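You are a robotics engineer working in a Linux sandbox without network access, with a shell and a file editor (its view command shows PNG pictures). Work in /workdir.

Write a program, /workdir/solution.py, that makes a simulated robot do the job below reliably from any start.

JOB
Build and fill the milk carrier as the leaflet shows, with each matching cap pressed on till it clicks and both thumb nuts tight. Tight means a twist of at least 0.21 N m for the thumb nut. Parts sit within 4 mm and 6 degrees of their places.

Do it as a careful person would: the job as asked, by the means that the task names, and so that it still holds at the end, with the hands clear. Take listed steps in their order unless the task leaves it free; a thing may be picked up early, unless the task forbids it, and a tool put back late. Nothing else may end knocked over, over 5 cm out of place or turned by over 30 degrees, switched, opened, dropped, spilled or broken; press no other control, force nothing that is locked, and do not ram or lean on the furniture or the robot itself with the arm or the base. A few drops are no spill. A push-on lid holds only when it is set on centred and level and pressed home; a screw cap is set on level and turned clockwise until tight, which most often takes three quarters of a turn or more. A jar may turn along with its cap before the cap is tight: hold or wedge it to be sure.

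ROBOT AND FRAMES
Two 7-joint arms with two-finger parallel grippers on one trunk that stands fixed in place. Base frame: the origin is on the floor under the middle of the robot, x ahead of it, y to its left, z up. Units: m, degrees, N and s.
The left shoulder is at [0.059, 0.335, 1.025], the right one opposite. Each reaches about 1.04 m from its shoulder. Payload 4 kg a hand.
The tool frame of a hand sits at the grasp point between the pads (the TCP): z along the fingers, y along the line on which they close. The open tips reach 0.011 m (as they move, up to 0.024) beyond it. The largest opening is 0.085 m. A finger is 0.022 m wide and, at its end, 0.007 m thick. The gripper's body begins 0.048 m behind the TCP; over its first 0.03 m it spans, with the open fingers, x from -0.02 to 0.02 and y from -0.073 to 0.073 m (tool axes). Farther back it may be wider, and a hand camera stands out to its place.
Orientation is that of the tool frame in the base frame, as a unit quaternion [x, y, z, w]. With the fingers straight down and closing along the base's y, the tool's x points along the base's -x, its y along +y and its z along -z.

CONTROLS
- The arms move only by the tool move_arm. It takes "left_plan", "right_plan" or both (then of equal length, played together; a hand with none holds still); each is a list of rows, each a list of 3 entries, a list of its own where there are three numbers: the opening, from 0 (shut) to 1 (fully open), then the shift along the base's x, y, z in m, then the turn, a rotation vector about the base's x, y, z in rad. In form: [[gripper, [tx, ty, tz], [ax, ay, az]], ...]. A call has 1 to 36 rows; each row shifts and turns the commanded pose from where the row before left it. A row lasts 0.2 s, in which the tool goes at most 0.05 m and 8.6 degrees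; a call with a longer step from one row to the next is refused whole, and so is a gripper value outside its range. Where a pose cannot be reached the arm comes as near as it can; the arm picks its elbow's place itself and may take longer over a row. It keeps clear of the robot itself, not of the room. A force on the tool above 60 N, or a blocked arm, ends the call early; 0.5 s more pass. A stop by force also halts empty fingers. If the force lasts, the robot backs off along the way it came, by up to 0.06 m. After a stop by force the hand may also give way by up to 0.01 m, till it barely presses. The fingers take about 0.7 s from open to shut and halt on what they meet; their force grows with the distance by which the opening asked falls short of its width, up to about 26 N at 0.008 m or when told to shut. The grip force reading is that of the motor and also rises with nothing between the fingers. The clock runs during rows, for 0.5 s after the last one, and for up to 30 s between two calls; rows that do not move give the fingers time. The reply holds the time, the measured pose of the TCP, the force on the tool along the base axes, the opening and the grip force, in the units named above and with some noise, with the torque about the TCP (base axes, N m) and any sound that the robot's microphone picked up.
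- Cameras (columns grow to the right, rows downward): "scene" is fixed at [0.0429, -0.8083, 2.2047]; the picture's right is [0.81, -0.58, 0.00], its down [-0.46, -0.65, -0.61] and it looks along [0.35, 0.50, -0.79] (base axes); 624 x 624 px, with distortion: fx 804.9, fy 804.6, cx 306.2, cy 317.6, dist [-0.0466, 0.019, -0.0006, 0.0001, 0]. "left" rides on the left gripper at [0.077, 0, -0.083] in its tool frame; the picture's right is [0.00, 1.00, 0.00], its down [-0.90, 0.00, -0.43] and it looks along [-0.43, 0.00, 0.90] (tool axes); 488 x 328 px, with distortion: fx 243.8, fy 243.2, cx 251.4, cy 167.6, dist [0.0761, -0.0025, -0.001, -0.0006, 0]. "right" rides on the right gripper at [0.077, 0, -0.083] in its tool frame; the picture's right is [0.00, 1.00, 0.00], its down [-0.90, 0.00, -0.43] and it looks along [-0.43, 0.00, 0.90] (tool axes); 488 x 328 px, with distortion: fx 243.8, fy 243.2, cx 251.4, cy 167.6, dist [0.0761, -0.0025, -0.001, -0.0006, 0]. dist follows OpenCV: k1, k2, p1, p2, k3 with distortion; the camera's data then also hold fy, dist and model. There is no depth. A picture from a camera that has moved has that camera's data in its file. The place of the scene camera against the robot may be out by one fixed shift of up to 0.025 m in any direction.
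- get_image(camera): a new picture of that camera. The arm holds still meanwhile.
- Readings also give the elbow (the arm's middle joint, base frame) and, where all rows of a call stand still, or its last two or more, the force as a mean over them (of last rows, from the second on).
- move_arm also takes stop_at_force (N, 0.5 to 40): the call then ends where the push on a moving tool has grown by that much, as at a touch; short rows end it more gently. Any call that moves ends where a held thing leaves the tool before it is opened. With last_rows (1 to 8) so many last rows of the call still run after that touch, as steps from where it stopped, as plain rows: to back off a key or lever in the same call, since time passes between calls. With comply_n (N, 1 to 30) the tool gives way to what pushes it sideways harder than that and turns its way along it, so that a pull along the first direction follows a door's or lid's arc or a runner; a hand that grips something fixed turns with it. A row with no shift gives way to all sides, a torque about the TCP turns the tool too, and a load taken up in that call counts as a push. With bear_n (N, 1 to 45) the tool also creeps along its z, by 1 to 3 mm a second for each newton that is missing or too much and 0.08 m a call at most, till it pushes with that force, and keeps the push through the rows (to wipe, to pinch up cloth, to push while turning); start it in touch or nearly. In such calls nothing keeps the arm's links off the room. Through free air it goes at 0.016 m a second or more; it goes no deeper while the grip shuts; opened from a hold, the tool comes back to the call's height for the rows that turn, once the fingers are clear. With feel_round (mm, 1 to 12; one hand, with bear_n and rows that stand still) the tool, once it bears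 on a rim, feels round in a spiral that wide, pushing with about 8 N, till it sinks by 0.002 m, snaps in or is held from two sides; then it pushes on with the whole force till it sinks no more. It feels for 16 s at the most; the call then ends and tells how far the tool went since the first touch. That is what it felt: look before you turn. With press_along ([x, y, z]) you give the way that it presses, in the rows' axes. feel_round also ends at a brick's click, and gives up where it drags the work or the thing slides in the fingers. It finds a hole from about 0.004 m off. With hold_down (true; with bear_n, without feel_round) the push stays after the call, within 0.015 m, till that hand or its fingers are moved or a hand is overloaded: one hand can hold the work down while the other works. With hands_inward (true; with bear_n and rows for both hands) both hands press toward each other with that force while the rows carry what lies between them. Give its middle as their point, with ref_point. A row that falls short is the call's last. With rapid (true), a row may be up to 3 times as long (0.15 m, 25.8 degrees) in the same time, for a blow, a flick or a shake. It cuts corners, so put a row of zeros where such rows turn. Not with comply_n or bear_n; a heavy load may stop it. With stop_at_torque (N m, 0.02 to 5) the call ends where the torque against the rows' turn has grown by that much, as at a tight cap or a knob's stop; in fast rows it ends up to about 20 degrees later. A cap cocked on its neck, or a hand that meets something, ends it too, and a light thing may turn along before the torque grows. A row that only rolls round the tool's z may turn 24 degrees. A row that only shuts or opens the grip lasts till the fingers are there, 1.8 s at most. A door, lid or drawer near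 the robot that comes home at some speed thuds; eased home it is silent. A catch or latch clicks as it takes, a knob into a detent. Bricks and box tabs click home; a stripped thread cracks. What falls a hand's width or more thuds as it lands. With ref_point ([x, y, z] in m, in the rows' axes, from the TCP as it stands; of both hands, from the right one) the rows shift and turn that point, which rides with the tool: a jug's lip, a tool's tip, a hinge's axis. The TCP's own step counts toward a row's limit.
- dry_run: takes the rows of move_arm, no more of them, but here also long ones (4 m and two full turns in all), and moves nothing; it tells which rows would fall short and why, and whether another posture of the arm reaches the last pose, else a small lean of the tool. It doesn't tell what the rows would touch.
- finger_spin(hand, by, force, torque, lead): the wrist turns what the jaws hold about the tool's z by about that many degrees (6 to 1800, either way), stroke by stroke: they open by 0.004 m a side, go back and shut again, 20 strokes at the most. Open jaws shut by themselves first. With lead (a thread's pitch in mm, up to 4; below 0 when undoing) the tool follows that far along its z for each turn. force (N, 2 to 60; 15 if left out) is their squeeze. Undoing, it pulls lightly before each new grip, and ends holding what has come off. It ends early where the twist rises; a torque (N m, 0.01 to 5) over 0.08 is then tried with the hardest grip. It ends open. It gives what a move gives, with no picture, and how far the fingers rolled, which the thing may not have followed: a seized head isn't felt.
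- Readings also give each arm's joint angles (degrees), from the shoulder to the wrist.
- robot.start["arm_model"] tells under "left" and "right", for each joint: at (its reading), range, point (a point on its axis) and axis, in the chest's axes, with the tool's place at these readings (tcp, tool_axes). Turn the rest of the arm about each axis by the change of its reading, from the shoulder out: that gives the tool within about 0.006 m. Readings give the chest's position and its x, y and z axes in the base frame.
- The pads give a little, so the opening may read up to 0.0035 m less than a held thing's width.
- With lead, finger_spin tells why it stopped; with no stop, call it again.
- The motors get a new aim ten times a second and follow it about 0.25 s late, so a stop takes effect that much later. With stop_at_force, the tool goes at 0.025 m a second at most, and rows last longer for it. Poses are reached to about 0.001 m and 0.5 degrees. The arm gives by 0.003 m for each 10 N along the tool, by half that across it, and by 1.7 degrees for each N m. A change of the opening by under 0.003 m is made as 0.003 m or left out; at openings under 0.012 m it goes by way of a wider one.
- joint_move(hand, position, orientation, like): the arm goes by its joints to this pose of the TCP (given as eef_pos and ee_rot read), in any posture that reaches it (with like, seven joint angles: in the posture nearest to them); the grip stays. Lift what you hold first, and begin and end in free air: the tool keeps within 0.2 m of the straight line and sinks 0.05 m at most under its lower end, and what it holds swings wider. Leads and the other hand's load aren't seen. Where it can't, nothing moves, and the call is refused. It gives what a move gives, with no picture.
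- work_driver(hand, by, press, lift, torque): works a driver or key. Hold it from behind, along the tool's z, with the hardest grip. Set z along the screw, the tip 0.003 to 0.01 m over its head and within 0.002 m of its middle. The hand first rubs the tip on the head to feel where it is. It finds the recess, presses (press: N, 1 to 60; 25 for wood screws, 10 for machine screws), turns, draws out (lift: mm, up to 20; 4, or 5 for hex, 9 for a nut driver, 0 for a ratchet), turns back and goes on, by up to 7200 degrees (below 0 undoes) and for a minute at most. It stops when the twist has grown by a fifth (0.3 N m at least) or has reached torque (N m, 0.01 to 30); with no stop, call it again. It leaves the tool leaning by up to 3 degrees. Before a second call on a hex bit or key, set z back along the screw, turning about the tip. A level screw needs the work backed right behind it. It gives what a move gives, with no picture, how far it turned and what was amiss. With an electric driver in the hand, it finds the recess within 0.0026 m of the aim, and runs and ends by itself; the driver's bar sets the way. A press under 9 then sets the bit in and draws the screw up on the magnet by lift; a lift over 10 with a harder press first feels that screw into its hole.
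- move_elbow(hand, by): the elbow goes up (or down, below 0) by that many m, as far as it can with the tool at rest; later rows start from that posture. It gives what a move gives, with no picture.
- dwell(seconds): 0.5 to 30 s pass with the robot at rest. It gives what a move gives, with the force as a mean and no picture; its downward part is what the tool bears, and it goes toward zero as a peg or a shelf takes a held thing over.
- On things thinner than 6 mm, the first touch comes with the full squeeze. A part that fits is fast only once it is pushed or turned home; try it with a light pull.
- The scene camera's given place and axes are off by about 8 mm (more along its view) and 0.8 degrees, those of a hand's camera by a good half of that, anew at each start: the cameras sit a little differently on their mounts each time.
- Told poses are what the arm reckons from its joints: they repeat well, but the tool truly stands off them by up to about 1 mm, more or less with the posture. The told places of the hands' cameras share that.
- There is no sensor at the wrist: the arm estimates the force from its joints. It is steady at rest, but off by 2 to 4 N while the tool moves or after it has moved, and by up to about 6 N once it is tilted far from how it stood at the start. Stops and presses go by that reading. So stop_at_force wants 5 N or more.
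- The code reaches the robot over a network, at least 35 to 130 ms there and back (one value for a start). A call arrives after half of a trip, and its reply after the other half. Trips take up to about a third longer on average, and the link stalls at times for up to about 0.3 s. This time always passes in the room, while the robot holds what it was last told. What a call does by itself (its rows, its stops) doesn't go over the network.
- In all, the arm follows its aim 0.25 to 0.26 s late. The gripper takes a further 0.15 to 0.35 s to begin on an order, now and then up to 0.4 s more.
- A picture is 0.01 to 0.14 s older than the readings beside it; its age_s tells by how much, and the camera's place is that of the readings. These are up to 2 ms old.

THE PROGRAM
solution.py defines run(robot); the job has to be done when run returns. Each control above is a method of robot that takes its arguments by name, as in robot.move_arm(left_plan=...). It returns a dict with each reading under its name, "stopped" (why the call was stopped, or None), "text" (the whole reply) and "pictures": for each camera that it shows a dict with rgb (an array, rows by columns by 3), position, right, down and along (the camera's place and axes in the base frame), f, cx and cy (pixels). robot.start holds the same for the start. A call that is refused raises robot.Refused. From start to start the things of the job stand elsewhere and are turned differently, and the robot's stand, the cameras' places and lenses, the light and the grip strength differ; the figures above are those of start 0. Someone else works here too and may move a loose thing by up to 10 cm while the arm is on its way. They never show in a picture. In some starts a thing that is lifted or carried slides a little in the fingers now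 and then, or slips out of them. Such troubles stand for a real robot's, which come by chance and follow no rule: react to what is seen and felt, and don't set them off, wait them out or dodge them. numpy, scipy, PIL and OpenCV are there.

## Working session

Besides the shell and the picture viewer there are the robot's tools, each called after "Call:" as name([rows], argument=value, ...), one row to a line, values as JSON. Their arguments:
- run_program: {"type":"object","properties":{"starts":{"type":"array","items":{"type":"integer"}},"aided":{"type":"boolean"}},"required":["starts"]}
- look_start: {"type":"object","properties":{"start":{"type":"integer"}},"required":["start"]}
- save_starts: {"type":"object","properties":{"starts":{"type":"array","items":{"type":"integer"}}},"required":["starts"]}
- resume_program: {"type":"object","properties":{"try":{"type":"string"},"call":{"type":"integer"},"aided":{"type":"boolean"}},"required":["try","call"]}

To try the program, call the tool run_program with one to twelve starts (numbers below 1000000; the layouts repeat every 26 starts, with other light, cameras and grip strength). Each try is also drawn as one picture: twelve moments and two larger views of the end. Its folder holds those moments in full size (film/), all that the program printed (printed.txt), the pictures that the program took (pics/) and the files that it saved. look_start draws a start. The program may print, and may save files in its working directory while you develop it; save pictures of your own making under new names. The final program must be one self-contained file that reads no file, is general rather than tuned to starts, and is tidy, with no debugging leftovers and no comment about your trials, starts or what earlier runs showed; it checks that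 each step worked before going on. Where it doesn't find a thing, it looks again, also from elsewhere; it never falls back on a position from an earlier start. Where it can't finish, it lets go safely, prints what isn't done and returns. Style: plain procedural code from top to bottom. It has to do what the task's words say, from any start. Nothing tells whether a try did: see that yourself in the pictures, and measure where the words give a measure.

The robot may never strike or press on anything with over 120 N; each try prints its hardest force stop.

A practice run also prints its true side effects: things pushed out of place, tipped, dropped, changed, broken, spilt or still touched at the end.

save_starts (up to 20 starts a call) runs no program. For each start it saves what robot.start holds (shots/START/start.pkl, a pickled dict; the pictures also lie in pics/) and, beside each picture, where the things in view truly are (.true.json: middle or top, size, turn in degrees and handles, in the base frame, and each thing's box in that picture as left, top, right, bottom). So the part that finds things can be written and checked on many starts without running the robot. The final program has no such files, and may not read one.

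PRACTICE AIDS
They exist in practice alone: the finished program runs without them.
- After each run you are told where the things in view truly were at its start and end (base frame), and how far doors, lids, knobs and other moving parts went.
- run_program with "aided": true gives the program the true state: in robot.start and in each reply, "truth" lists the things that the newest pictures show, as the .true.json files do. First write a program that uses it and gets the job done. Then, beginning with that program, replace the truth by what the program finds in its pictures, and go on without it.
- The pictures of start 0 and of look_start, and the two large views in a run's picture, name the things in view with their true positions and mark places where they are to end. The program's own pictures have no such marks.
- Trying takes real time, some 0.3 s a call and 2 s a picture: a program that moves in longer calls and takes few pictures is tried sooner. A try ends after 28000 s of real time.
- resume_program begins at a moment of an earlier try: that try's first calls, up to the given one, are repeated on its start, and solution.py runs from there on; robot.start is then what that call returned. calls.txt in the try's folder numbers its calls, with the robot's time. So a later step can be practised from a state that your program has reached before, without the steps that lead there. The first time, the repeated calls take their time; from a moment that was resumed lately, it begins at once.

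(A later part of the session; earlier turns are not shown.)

View /tmp/m1.png

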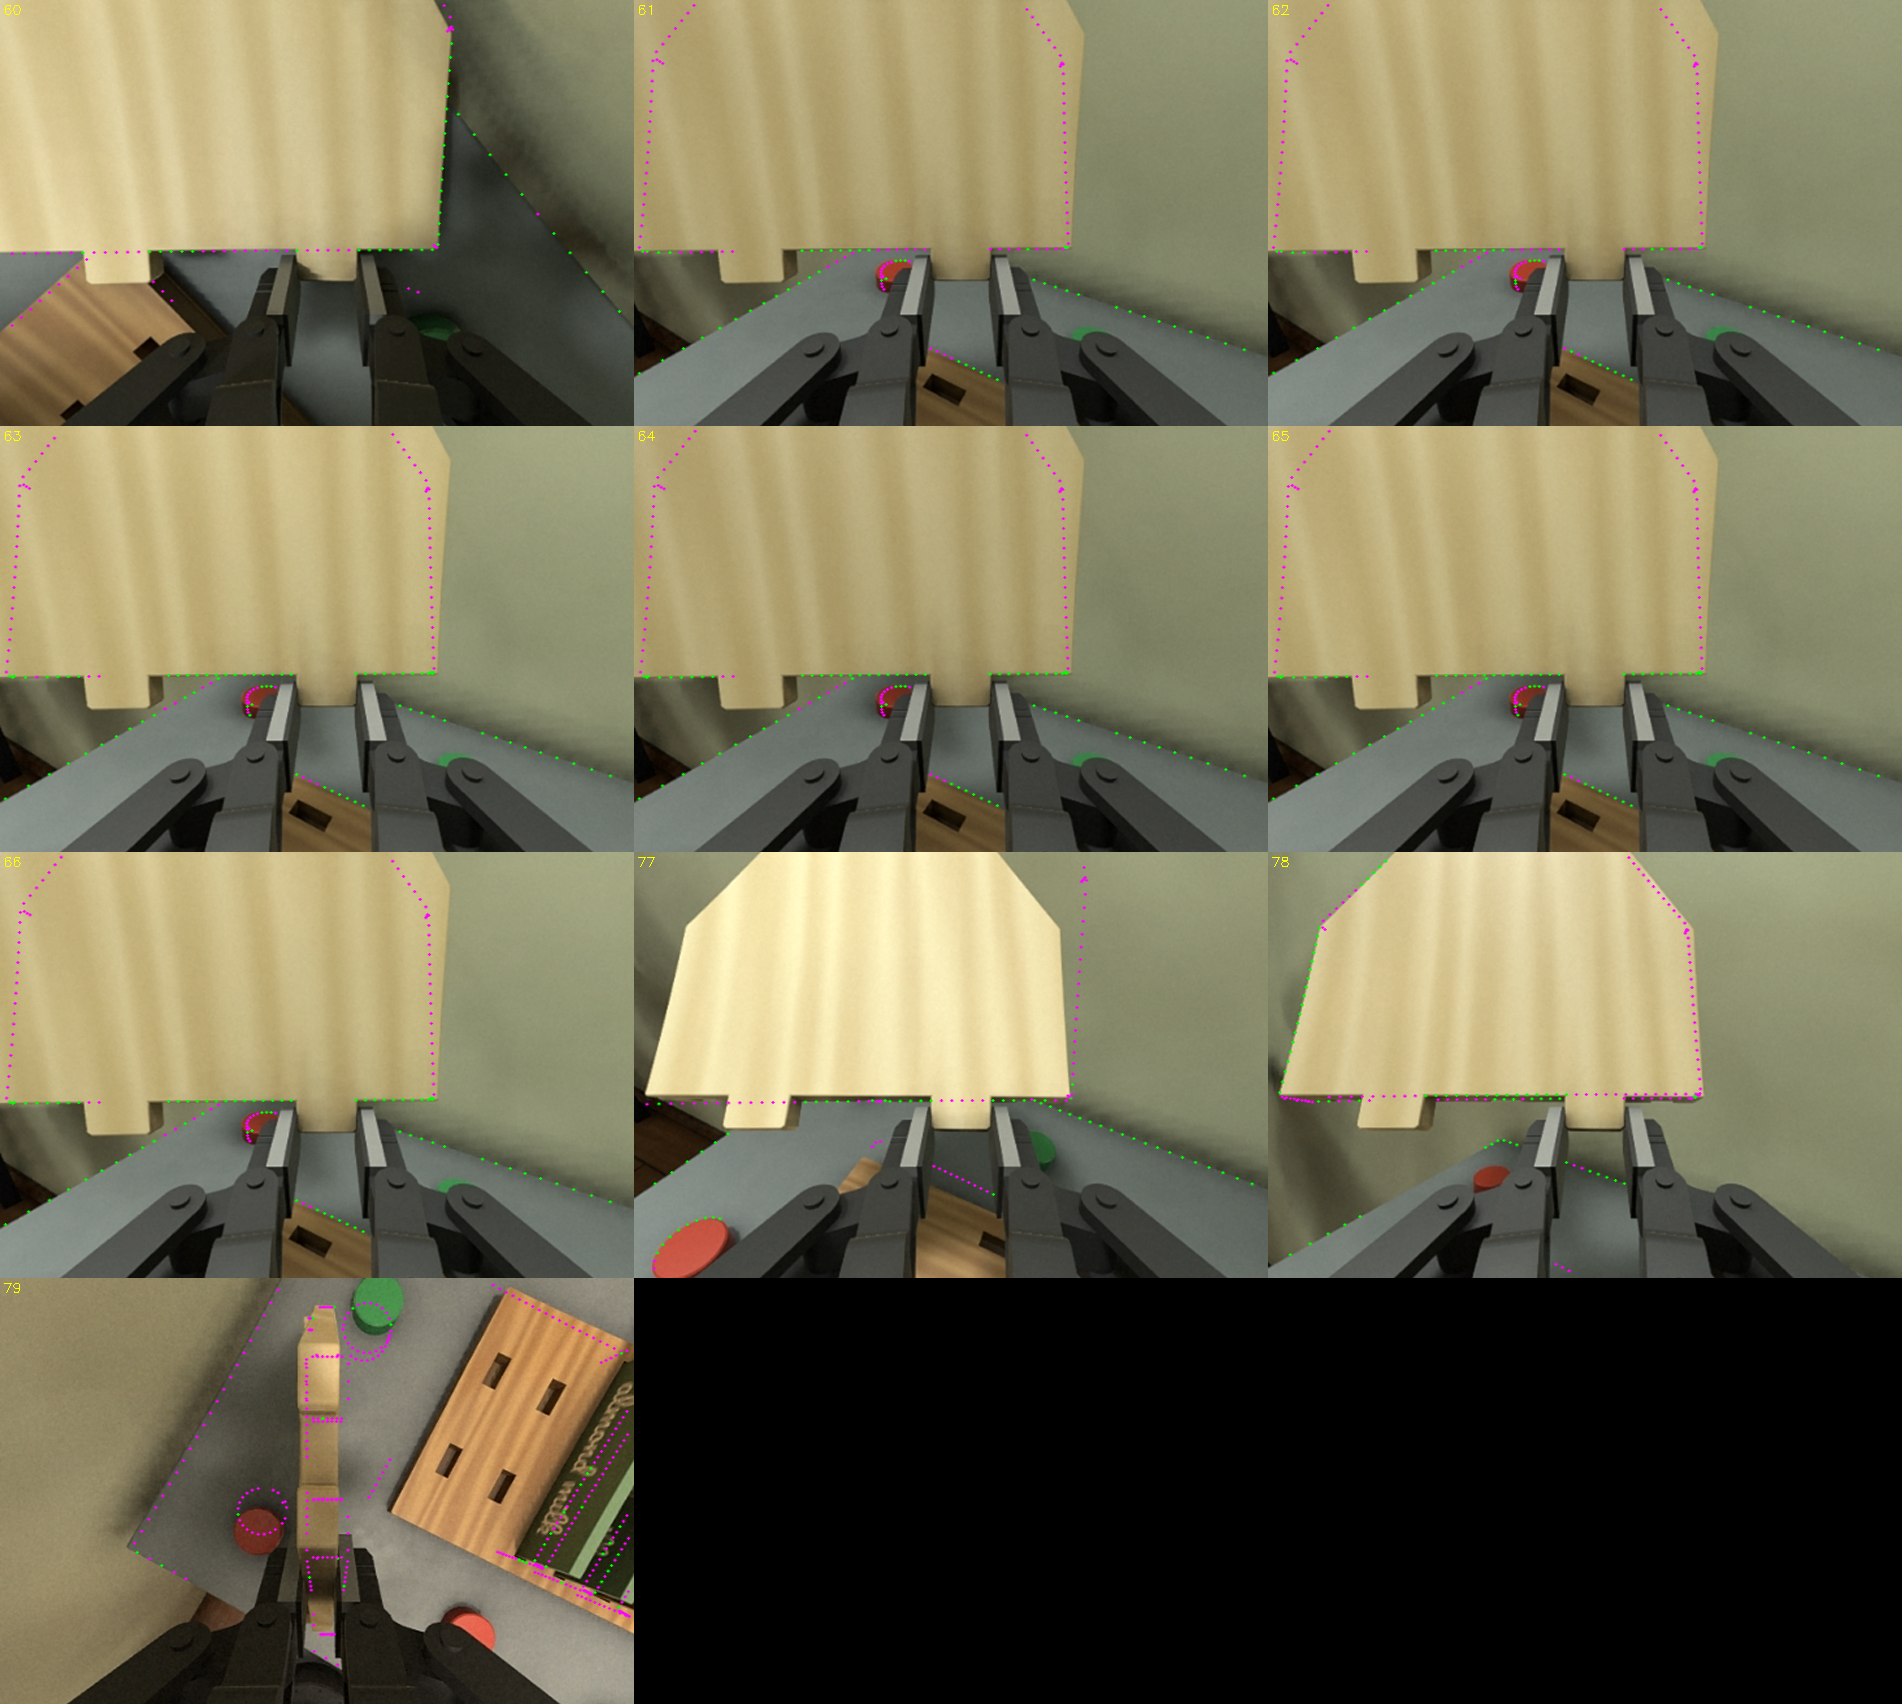

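View /tmp/m.png

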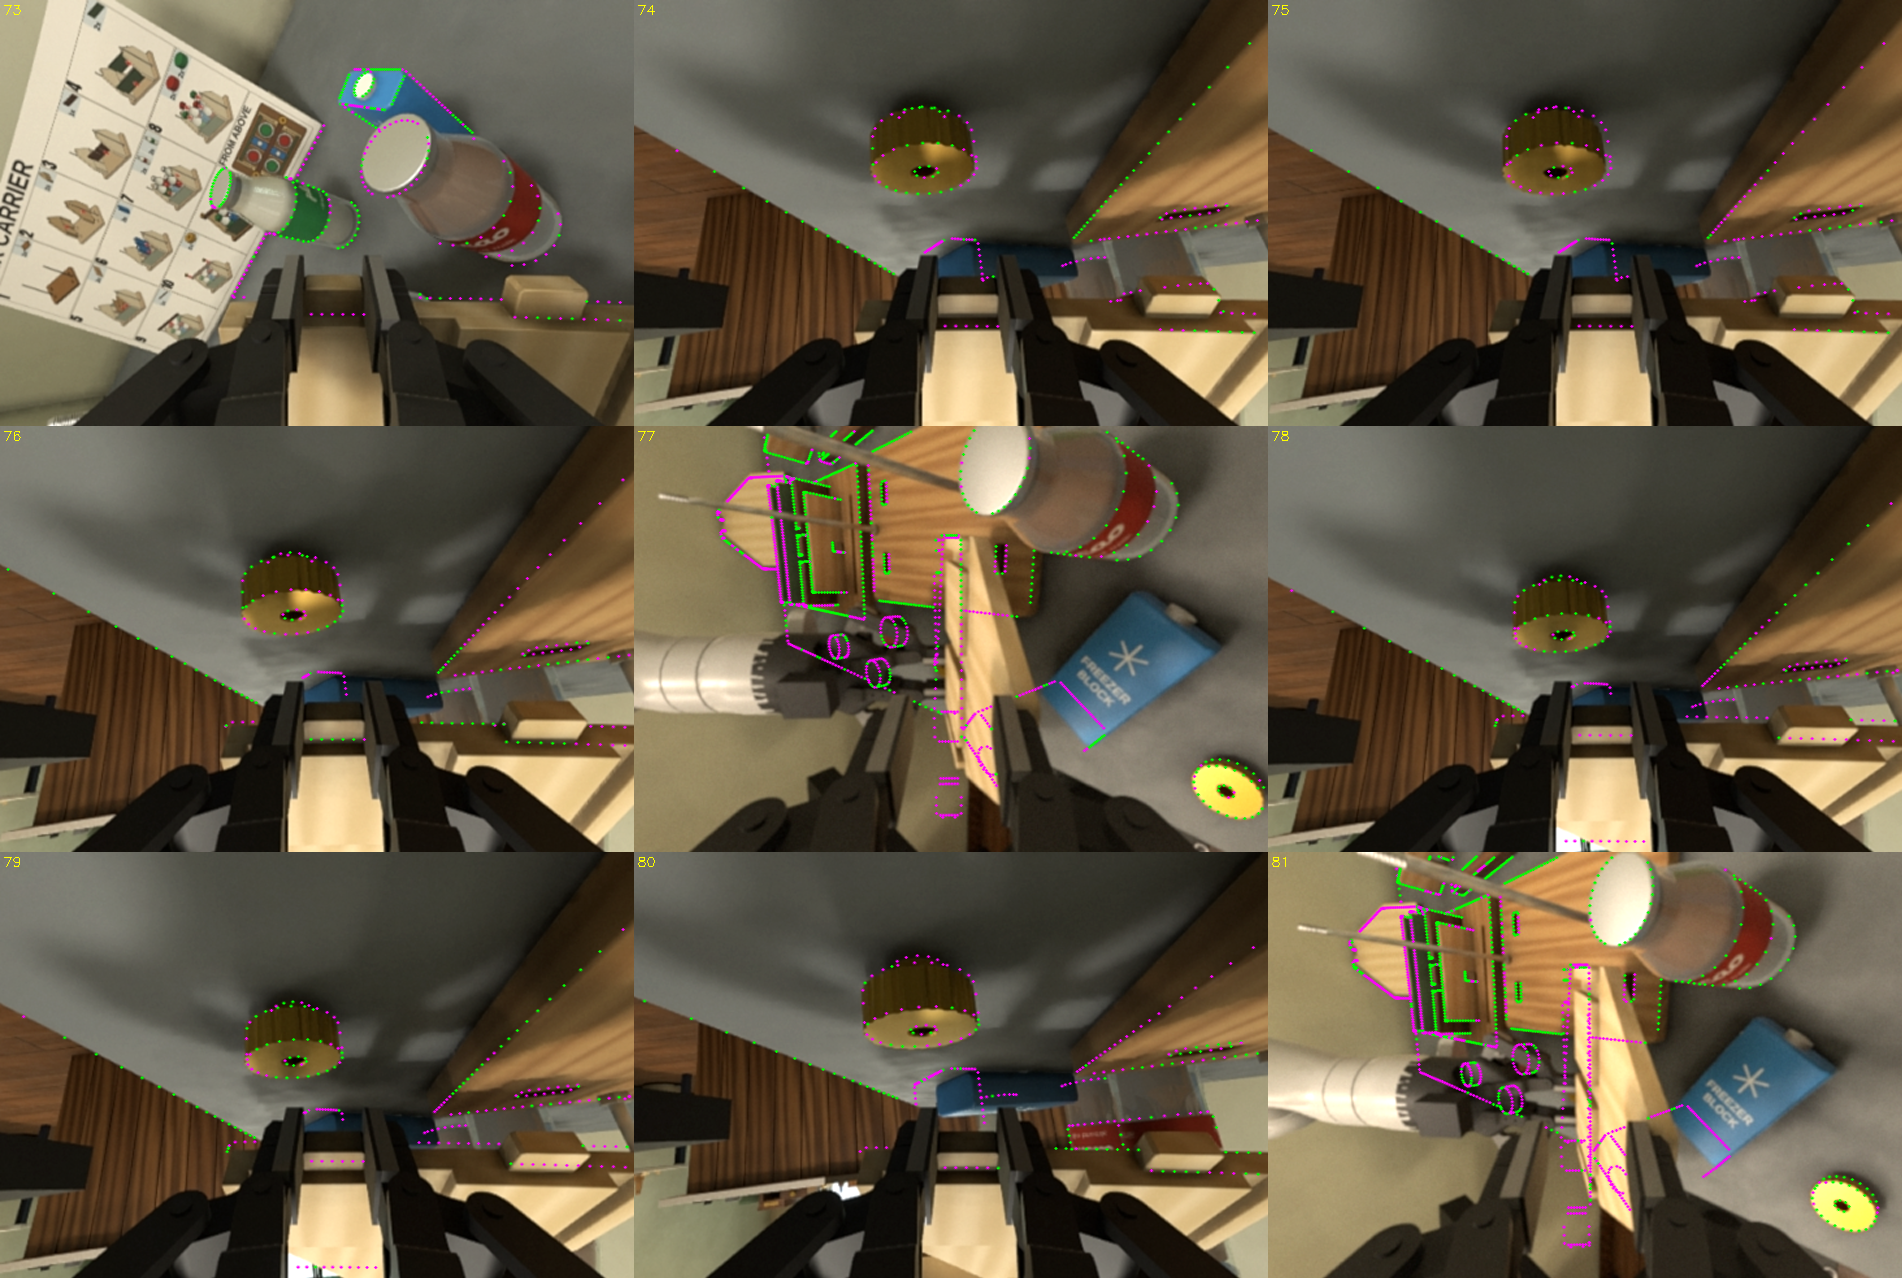

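```bash
cd /workdir; wc -l src/*.py; cat src/a_base.py
```

```text
   357 src/a_base.py
   244 src/b_models.py
   331 src/c_vision.py
   278 src/c_wvision2.py
   328 src/d_plan.py
   381 src/e_look.py
   538 src/f_handle.py
   267 src/g_build.py
  2724 total
"""Build the milk carrier, fill it, cap the bottles and screw the handle on.

Things are modelled as boxes and edges. Colours find them, their edges give their exact
places, and every move is checked against the boxes before it is made.
Lengths are in metres and angles in radians. A "frame" is a 4 x 4 pose. A "pose" of a hand is
(x, y, z, twist, lean about x, lean about y), where twist is the heading of its camera side.
"""
import itertools
from collections import namedtuple

import cv2
import numpy as np
from scipy.optimize import least_squares
from scipy.sparse import csr_matrix
from scipy.sparse.csgraph import dijkstra
from scipy.spatial import cKDTree
from scipy.spatial.transform import Rotation

DEG = np.pi / 180
TABLE, TABLE_WIDTH = 0.74, 1.0
SIDES = ("left", "right")
DOWN = np.diag([1.0, -1.0, -1.0, 1.0])
UP = np.array([0, 0, 1.0, 0, 0, 0])
NOTHING = np.zeros((0, 4, 4))
WIDEST = 0.085
WRIST, UPPER_ARM, FOREARM = 0.3097, 0.4208, 0.3143
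CAMERA_AT = np.array([0.077, 0.0, -0.083])
CAMERA_AXES = np.array([[0, 1, 0], [-0.9027, 0, -0.4303], [-0.4303, 0, 0.9027]]).T

DICE = np.random.default_rng(1)
STATE = {}   # the robot and its last reply
HANDS = {}   # for each hand: shoulder, aim, opening, camera mount, what it holds and how
THINGS = {}  # for each thing found: its kind and its frame


class Trouble(Exception):
    """A step could not be done."""


class Blocked(Trouble):
    """There is no clear way to a pose."""


class Dropped(Trouble):
    """A thing has left the fingers; the arguments are its name and the hand."""


# ---------------------------------------------------------------- geometry

def frame(x=0.0, y=0.0, z=0.0, yaw=0.0, tilt=(0.0, 0.0)):
    result = np.eye(4)
    result[:3, :3] = cv2.Rodrigues(np.array([0.0, 0.0, yaw]))[0] @ cv2.Rodrigues(np.array([*tilt, 0.0], float))[0]
    result[:3, 3] = x, y, z
    return result


def frames_at(turns, places=0.0):
    result = np.tile(np.eye(4), (len(turns), 1, 1))
    result[:, :3, :3], result[:, :3, 3] = turns.as_matrix(), places
    return result


def random_frames(places):
    return frames_at(Rotation.from_quat(DICE.normal(size=(len(places), 4))), places)


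def placed(where, points):
    return np.asarray(points) @ where[:3, :3].T + where[:3, 3]


def yaw_of(where):
    return np.arctan2(where[1, 0], where[0, 0])


def wrapped(angle, period=2 * np.pi):
    return (angle + period / 2) % period - period / 2


def unit(vectors):
    return vectors / (np.linalg.norm(vectors, axis=-1, keepdims=True) + 1e-12)


def box(x0, x1, y0, y1, z0, z1):
    """A box as a matrix whose columns are its three half axes and its middle."""
    result = np.diag([abs(x1 - x0) / 2, abs(y1 - y0) / 2, abs(z1 - z0) / 2, 1.0])
    result[:3, 3] = (x0 + x1) / 2, (y0 + y1) / 2, (z0 + z1) / 2
    return result


def beam(start, end, across):
    """A box from start to end with the half axis `across` and a third one of across[3]."""
    result = np.eye(4)
    along = (np.array(end) - start) / 2
    result[:3] = np.column_stack([along, across[:3], unit(np.cross(along, across[:3])) * across[3], along + start])
    return result


def cylinder(radius, z0, z1):
    return [frame(yaw=k * 45 * DEG) @ box(-0.96 * radius, 0.96 * radius, -0.4 * radius, 0.4 * radius, z0, z1)
            for k in range(4)]


def gaps(moving, fixed, far=0.03):
    """For each set of boxes in `moving`, its least distance from the `fixed` boxes, up to `far`."""
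    result = np.full(len(moving), far)
    if not len(fixed):
        return result
    apart = np.abs(moving[:, :, None, :3, 3] - fixed[:, :3, 3])
    apart -= np.abs(moving[:, :, None, :3, :3]).sum(-1) + np.abs(fixed[:, :3, :3]).sum(-1)
    k, i, j = np.nonzero(apart.max(-1) < far)
    a, b = moving[k, i, :3], fixed[j, :3]
    rows_a, rows_b = a[:, :, :3].transpose(0, 2, 1), b[:, :, :3].transpose(0, 2, 1)
    crossed = np.cross(unit(rows_a)[:, :, None], unit(rows_b)[:, None]).reshape(-1, 9, 3)
    axes = unit(np.concatenate([rows_a, rows_b, crossed + 1e-9], 1))
    gap = np.abs(axes @ (a - b)[:, :, 3:])[..., 0] - np.abs(axes @ a[:, :, :3]).sum(2) - np.abs(axes @ b[:, :, :3]).sum(2)
    np.minimum.at(result, k, gap.max(1))
    return result


def clear_of(points, boxes):
    """How far each point lies outside all the boxes."""
    result = np.ones(len(points))
    for each in boxes:
        result = np.minimum(result, (np.abs((points - each[:3, 3]) @ unit(each[:3, :3].T).T) - np.linalg.norm(each[:3, :3], axis=0)).max(1))
    return result


def lowest_of(boxes):
    return (boxes[..., 2, 3] - np.abs(boxes[..., 2, :3]).sum(-1)).min(-1)


def hidden(eye, points, boxes, slack=0.0015):
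    """Which points a box hides from the eye."""
    if not len(boxes):
        return np.zeros(len(points), bool)
    inverse = np.linalg.inv(boxes)
    start = inverse[:, :3, :3] @ eye + inverse[:, :3, 3]
    step = np.einsum("bij,pj->pbi", inverse[:, :3, :3], points - eye) + 1e-12
    near, far = (-np.sign(step) - start) / step, (np.sign(step) - start) / step
    through = np.minimum(far.min(2), 1) - np.maximum(near.max(2), 0)
    return through.max(1) * np.linalg.norm(points - eye, axis=1) > slack


# ---------------------------------------------------------------- the hands

def tip_of(opening):
    """How far the finger tips reach beyond the TCP."""
    return np.sqrt(0.0602 ** 2 - (opening / 2 - 0.0047) ** 2) - 0.0358


def hand_boxes(opening):
    tip, half, swing = tip_of(opening), opening / 2, 0.8 * (1 - opening / WIDEST) - 0.119
    boxes = [box(-0.02, 0.02, -0.045, 0.045, -0.08, -0.048), box(-0.0375, 0.0375, -0.044, 0.044, -0.14, -0.075),
             box(-0.056, -0.03, -0.025, 0.025, -0.118, -0.08), box(0.03, 0.1, -0.016, 0.016, -0.118, -0.08),
             box(-0.047, 0.083, -0.047, 0.047, -0.175, -0.133), box(-0.046, 0.046, -0.046, 0.046, -0.36, -0.175)]
    for s in (-1, 1):
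        knuckle = np.array([0, s * (0.0306 + 0.0317 * np.cos(swing)), -0.083 + 0.0317 * np.sin(swing)])
        boxes += [box(-0.011, 0.011, s * half, s * (half + 0.008), tip - 0.038, tip),
                  box(-0.009, 0.009, s * half, s * (half + 0.0145), tip - 0.038, tip - 0.008),
                  box(-0.0195, 0.0195, s * (half + 0.001), s * (half + 0.031), tip - 0.06, tip - 0.038),
                  beam([0, s * (half + 0.025), tip - 0.048], knuckle, [0.0195, 0, 0, 0.0075]),
                  box(-0.0195, 0.0195, s * 0.03, knuckle[1] + s * 0.0075, -0.095, knuckle[2] + 0.007)]
    return np.array(boxes)


def frames_of(poses):
    poses = np.atleast_2d(poses)
    turn = Rotation.from_rotvec(poses[:, 3:4] * [0, 0, 1]) * Rotation.from_rotvec(poses[:, [4, 5, 5]] * [1, 1, 0])
    return frames_at(turn, poses[:, :3]) @ DOWN


def frame_of(pose):
    return frames_of(pose)[0]


def azimuth(side, point):
    away = np.asarray(point)[..., :2] - HANDS[side]["shoulder"][:2]
    return np.arctan2(away[..., 1], away[..., 0])


def poses_of(side, frames, twist_near=None):
    """The poses for tool frames, with the twist that keeps the last joint nearest to its middle."""
    frames = np.reshape(frames, (-1, 4, 4))
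    turn = Rotation.from_matrix((frames @ DOWN)[:, :3, :3])
    near = azimuth(side, frames[:, :3, 3] - WRIST * frames[:, :3, 2]) if twist_near is None else twist_near
    twist = near + wrapped(2 * np.arctan2(*turn.as_quat().T[2:]) - near)
    lean = (Rotation.from_rotvec(-twist[:, None] * [0, 0, 1]) * turn).as_rotvec()
    return np.column_stack([frames[:, :3, 3], twist, lean[:, :2]])


def pose_of(side, where, twist_near=None):
    return poses_of(side, where, twist_near)[0]


def other(side):
    return SIDES[side == "left"]


def parking(side):
    heading = HANDS[side]["heading"]
    return np.array([*(HANDS[side]["shoulder"][:2] + 0.41 * np.array([np.cos(heading), np.sin(heading)])), 1.04, heading, 0, 0])


def limits(side, poses):
    """With the elbow on top, the margins of the wrist's distance from the shoulder and from the parked hand, of the upper arm's rise and of the wrist's three joints."""
    poses = np.atleast_2d(poses)
    frames = frames_of(poses)
    across, along = frames[:, :3, 0], frames[:, :3, 2]
    wrist = frames[:, :3, 3] - WRIST * along
    line = wrist - HANDS[side]["shoulder"]
    distance = np.linalg.norm(line, axis=1)
    line = unit(line)
    cosine = np.clip((distance ** 2 + FOREARM ** 2 - UPPER_ARM ** 2) / (2 * distance * FOREARM), -1, 1)[:, None]
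    sine, top = np.sqrt(1 - cosine ** 2), unit([0, 0, 1] - line * line[:, 2:])
    forearm = cosine * line - sine * top
    bend = np.arccos(np.clip((forearm * along).sum(1), -1, 1))
    wring = np.arctan2((np.cross(line, top) * along).sum(1), -((sine * line + cosine * top) * along).sum(1))
    rough = poses[:, 3] - azimuth(side, wrist)
    roll = rough + wrapped(np.arctan2((np.cross(across, forearm) * along).sum(1), (across * forearm).sum(1)) - rough)
    upper = distance[:, None] * line - FOREARM * forearm
    rise = np.arctan2(upper[:, 2], (upper[:, :2] * unit(line[:, :2])).sum(1))
    parked = np.linalg.norm(wrist[:, :2] - parking(other(side))[:2], axis=1)
    angles = np.array([83 * DEG - rise, 135 * DEG - np.abs(wring), 113 * DEG - bend, bend - 18 * DEG, 167 * DEG - np.abs(roll)])
    return np.vstack([0.727 - distance, distance - 0.35, parked - 0.24, 0.2 * angles])


def reach(side, poses):
    """How far inside the arm's easy reach the poses lie; below zero they lie outside it."""
    return limits(side, poses).min(0)


def between(poses, step=0.045, turn=8 * DEG):
    """The poses after the first one, with as many put between them as the steps need."""
    result = []
    for a, b in zip(poses[:-1], poses[1:]):
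        count = int(max(1, np.ceil(np.linalg.norm((b - a)[:3]) / step - 1e-6), np.ceil(np.linalg.norm((b - a)[3:]) / turn - 1e-6)))
        while count > 1 and turned(np.linspace(a, b, count + 1)).max() > turn:
            count += 1
        result.extend(np.linspace(a, b, count + 1)[1:])
    return np.array(result)


def gone(poses):
    """The length of the way up to each pose, with turns counted as the way of a point on a part's rim."""
    return np.concatenate([[0], np.cumsum(np.linalg.norm(np.diff(poses, axis=0) * [1, 1, 1, 0.15, 0.15, 0.15], axis=1))])


def evenly(poses, step):
    """Poses at even steps along the way through these, after the first one, starting and ending gently."""
    way = gone(poses)
    times = np.linspace(0, 1, int(way[-1] / step) + 4)
    speeds = np.minimum(np.minimum(times[1:], 1 - times[:-1]) * len(times), 3)
    return np.column_stack([np.interp(np.cumsum(speeds) / speeds.sum() * way[-1], way, values) for values in np.transpose(poses)])


def turns(poses):
    axes = frames_of(poses)[:, :3, :3]
    return Rotation.from_matrix(axes[1:] @ axes[:-1].transpose(0, 2, 1)).as_rotvec()


def turned(poses):
    return np.linalg.norm(turns(poses), axis=1)


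def tool(side):
    """The tool frame as the arm last read it."""
    return frames_at(Rotation.from_quat([reading(side, "ee_rot")]), reading(side, "eef_pos"))[0]


def reading(side, name):
    return np.array(STATE["reply"][side + "_" + name], float)


def read_pose(side):
    roll = HANDS[side]["roll sign"] * reading(side, "joint angles")[6] * DEG
    where = tool(side)
    return pose_of(side, where, azimuth(side, where[:3, 3] - WRIST * where[:3, 2]) + roll)


def linkage(side, angles):
    """For each set of joint angles: the tool's frame, a point on each joint's axis, and these axes."""
    start = STATE["robot"].start
    model, points, axes = start["arm_model"][side], [], []
    where = frames_at(Rotation.from_matrix([np.transpose(start["chest axes"])]), start["chest position"])
    for point, axis, turn in zip(np.array(model["point"]), unit(np.array(model["axis"])), (angles - model["at"]).T * DEG):
        where = where @ frames_at(Rotation.from_rotvec(np.outer(turn, axis)), point)
        points.append(where[:, :3, 3])
        axes.append(where[:, :3, :3] @ axis)
        where = where @ frame(*-point)
    return where @ frames_at(Rotation.from_matrix([np.transpose(model["tool_axes"])]), model["tcp"]), np.stack(points, 1), np.stack(axes, 1)


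def stepped(side, angles, goal, swing=0.0):
    """The joint angles after the least change that brings the tool to the goal, as the arm itself would make it, and a swing of the elbow."""
    where, points, axes = linkage(side, angles)
    rates = np.concatenate([np.cross(axes, where[:, None, :3, 3] - points), axes], 2).transpose(0, 2, 1)
    rates = np.concatenate([rates, np.linalg.svd(rates)[2][:, 6:]], 1)
    turn = Rotation.from_matrix(goal[:3, :3] @ where[:, :3, :3].transpose(0, 2, 1)).as_rotvec()
    error = np.column_stack([(goal - where)[:, :3, 3], turn, swing * np.sign(np.linalg.det(rates))])
    return angles + np.clip(np.linalg.pinv(rates) @ error[..., None] / DEG, -30, 30)[..., 0]


def begin(robot):
    STATE.clear()
    THINGS.clear()
    STATE.update(robot=robot, reply=robot.start, clicks=0, misses=0)
    for side in SIDES:
        model = robot.start["arm_model"][side]
        HANDS[side] = {"shoulder": linkage(side, reading(side, "joint angles")[None])[1][0, 1],
                       "roll sign": -np.sign(np.dot(model["axis"][6], model["tool_axes"][2])),
                       "opening": WIDEST, "mount": np.zeros(6), "holds": None, "hold": None, "grip": np.eye(4)}
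        HANDS[side]["aim"] = read_pose(side)
        HANDS[side]["heading"] = azimuth(side, HANDS[side]["aim"])


def rows_for(side, path):
    """The arm takes rows to four decimals, so they are rounded in such a way that the errors don't add up."""
    grip = float(np.clip(HANDS[side]["opening"] / WIDEST, 0, 1))
    sums = np.hstack([path[:, :3], np.cumsum(np.vstack([np.zeros(3), turns(path)]), axis=0)])
    return [[grip, row[:3], row[3:]] for row in np.diff(sums.round(4), axis=0).round(4).tolist()]


def take_reply(reply):
    STATE["reply"] = reply
    STATE["clicks"] += "snap" in str(reply.get("heard"))
    for side, hand in HANDS.items():
        if hand["holds"]:
            THINGS[hand["holds"]]["at"] = tool(side) @ hand["grip"]
    return reply


def play(paths, **options):
    """Lead each hand along its path of poses. Returns why the arms were stopped, or None."""
    plans = {side: rows_for(side, path) for side, path in paths.items()}
    for first in range(0, max(map(len, plans.values())), 36):
        stopped = take_reply(STATE["robot"].move_arm(**{side + "_plan": rows[first:first + 36] for side, rows in plans.items()}, **options))["stopped"]
        if stopped:
            break
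    for side, path in paths.items():
        error = pose_of(side, tool(side), path[-1, 3]) - path[-1]
        if not stopped and "bear_n" not in options and (np.abs(error).max() > 0.04 or np.linalg.norm(error[:3]) > 0.007):
            stopped = "fell short"
        if stopped and "row's line" in stopped:
            line = np.vstack([path[0], between(path, 0.0002, 0.2 * DEG)])
            HANDS[side]["aim"] = line[np.argmin(np.linalg.norm((line - path[-1] - error) * [1, 1, 1, 0.03, 0.03, 0.03], axis=1))]
        else:
            HANDS[side]["aim"] = read_pose(side) if stopped or "bear_n" in options else path[-1]
    return stopped


def move(side, *poses, step=0.045, turn=8 * DEG, rest=0, opening=None, **options):
    """Go through the poses in straight lines and rest for some rows. Returns why the arm was stopped, or None."""
    hand = HANDS[side]
    if opening is not None:
        hand["opening"] = opening
    path = np.array([hand["aim"], *between([hand["aim"], *poses], step, turn)])
    return play({side: np.concatenate([path, np.tile(path[-1], (rest if poses else max(rest, 1), 1))])}, **options)
```

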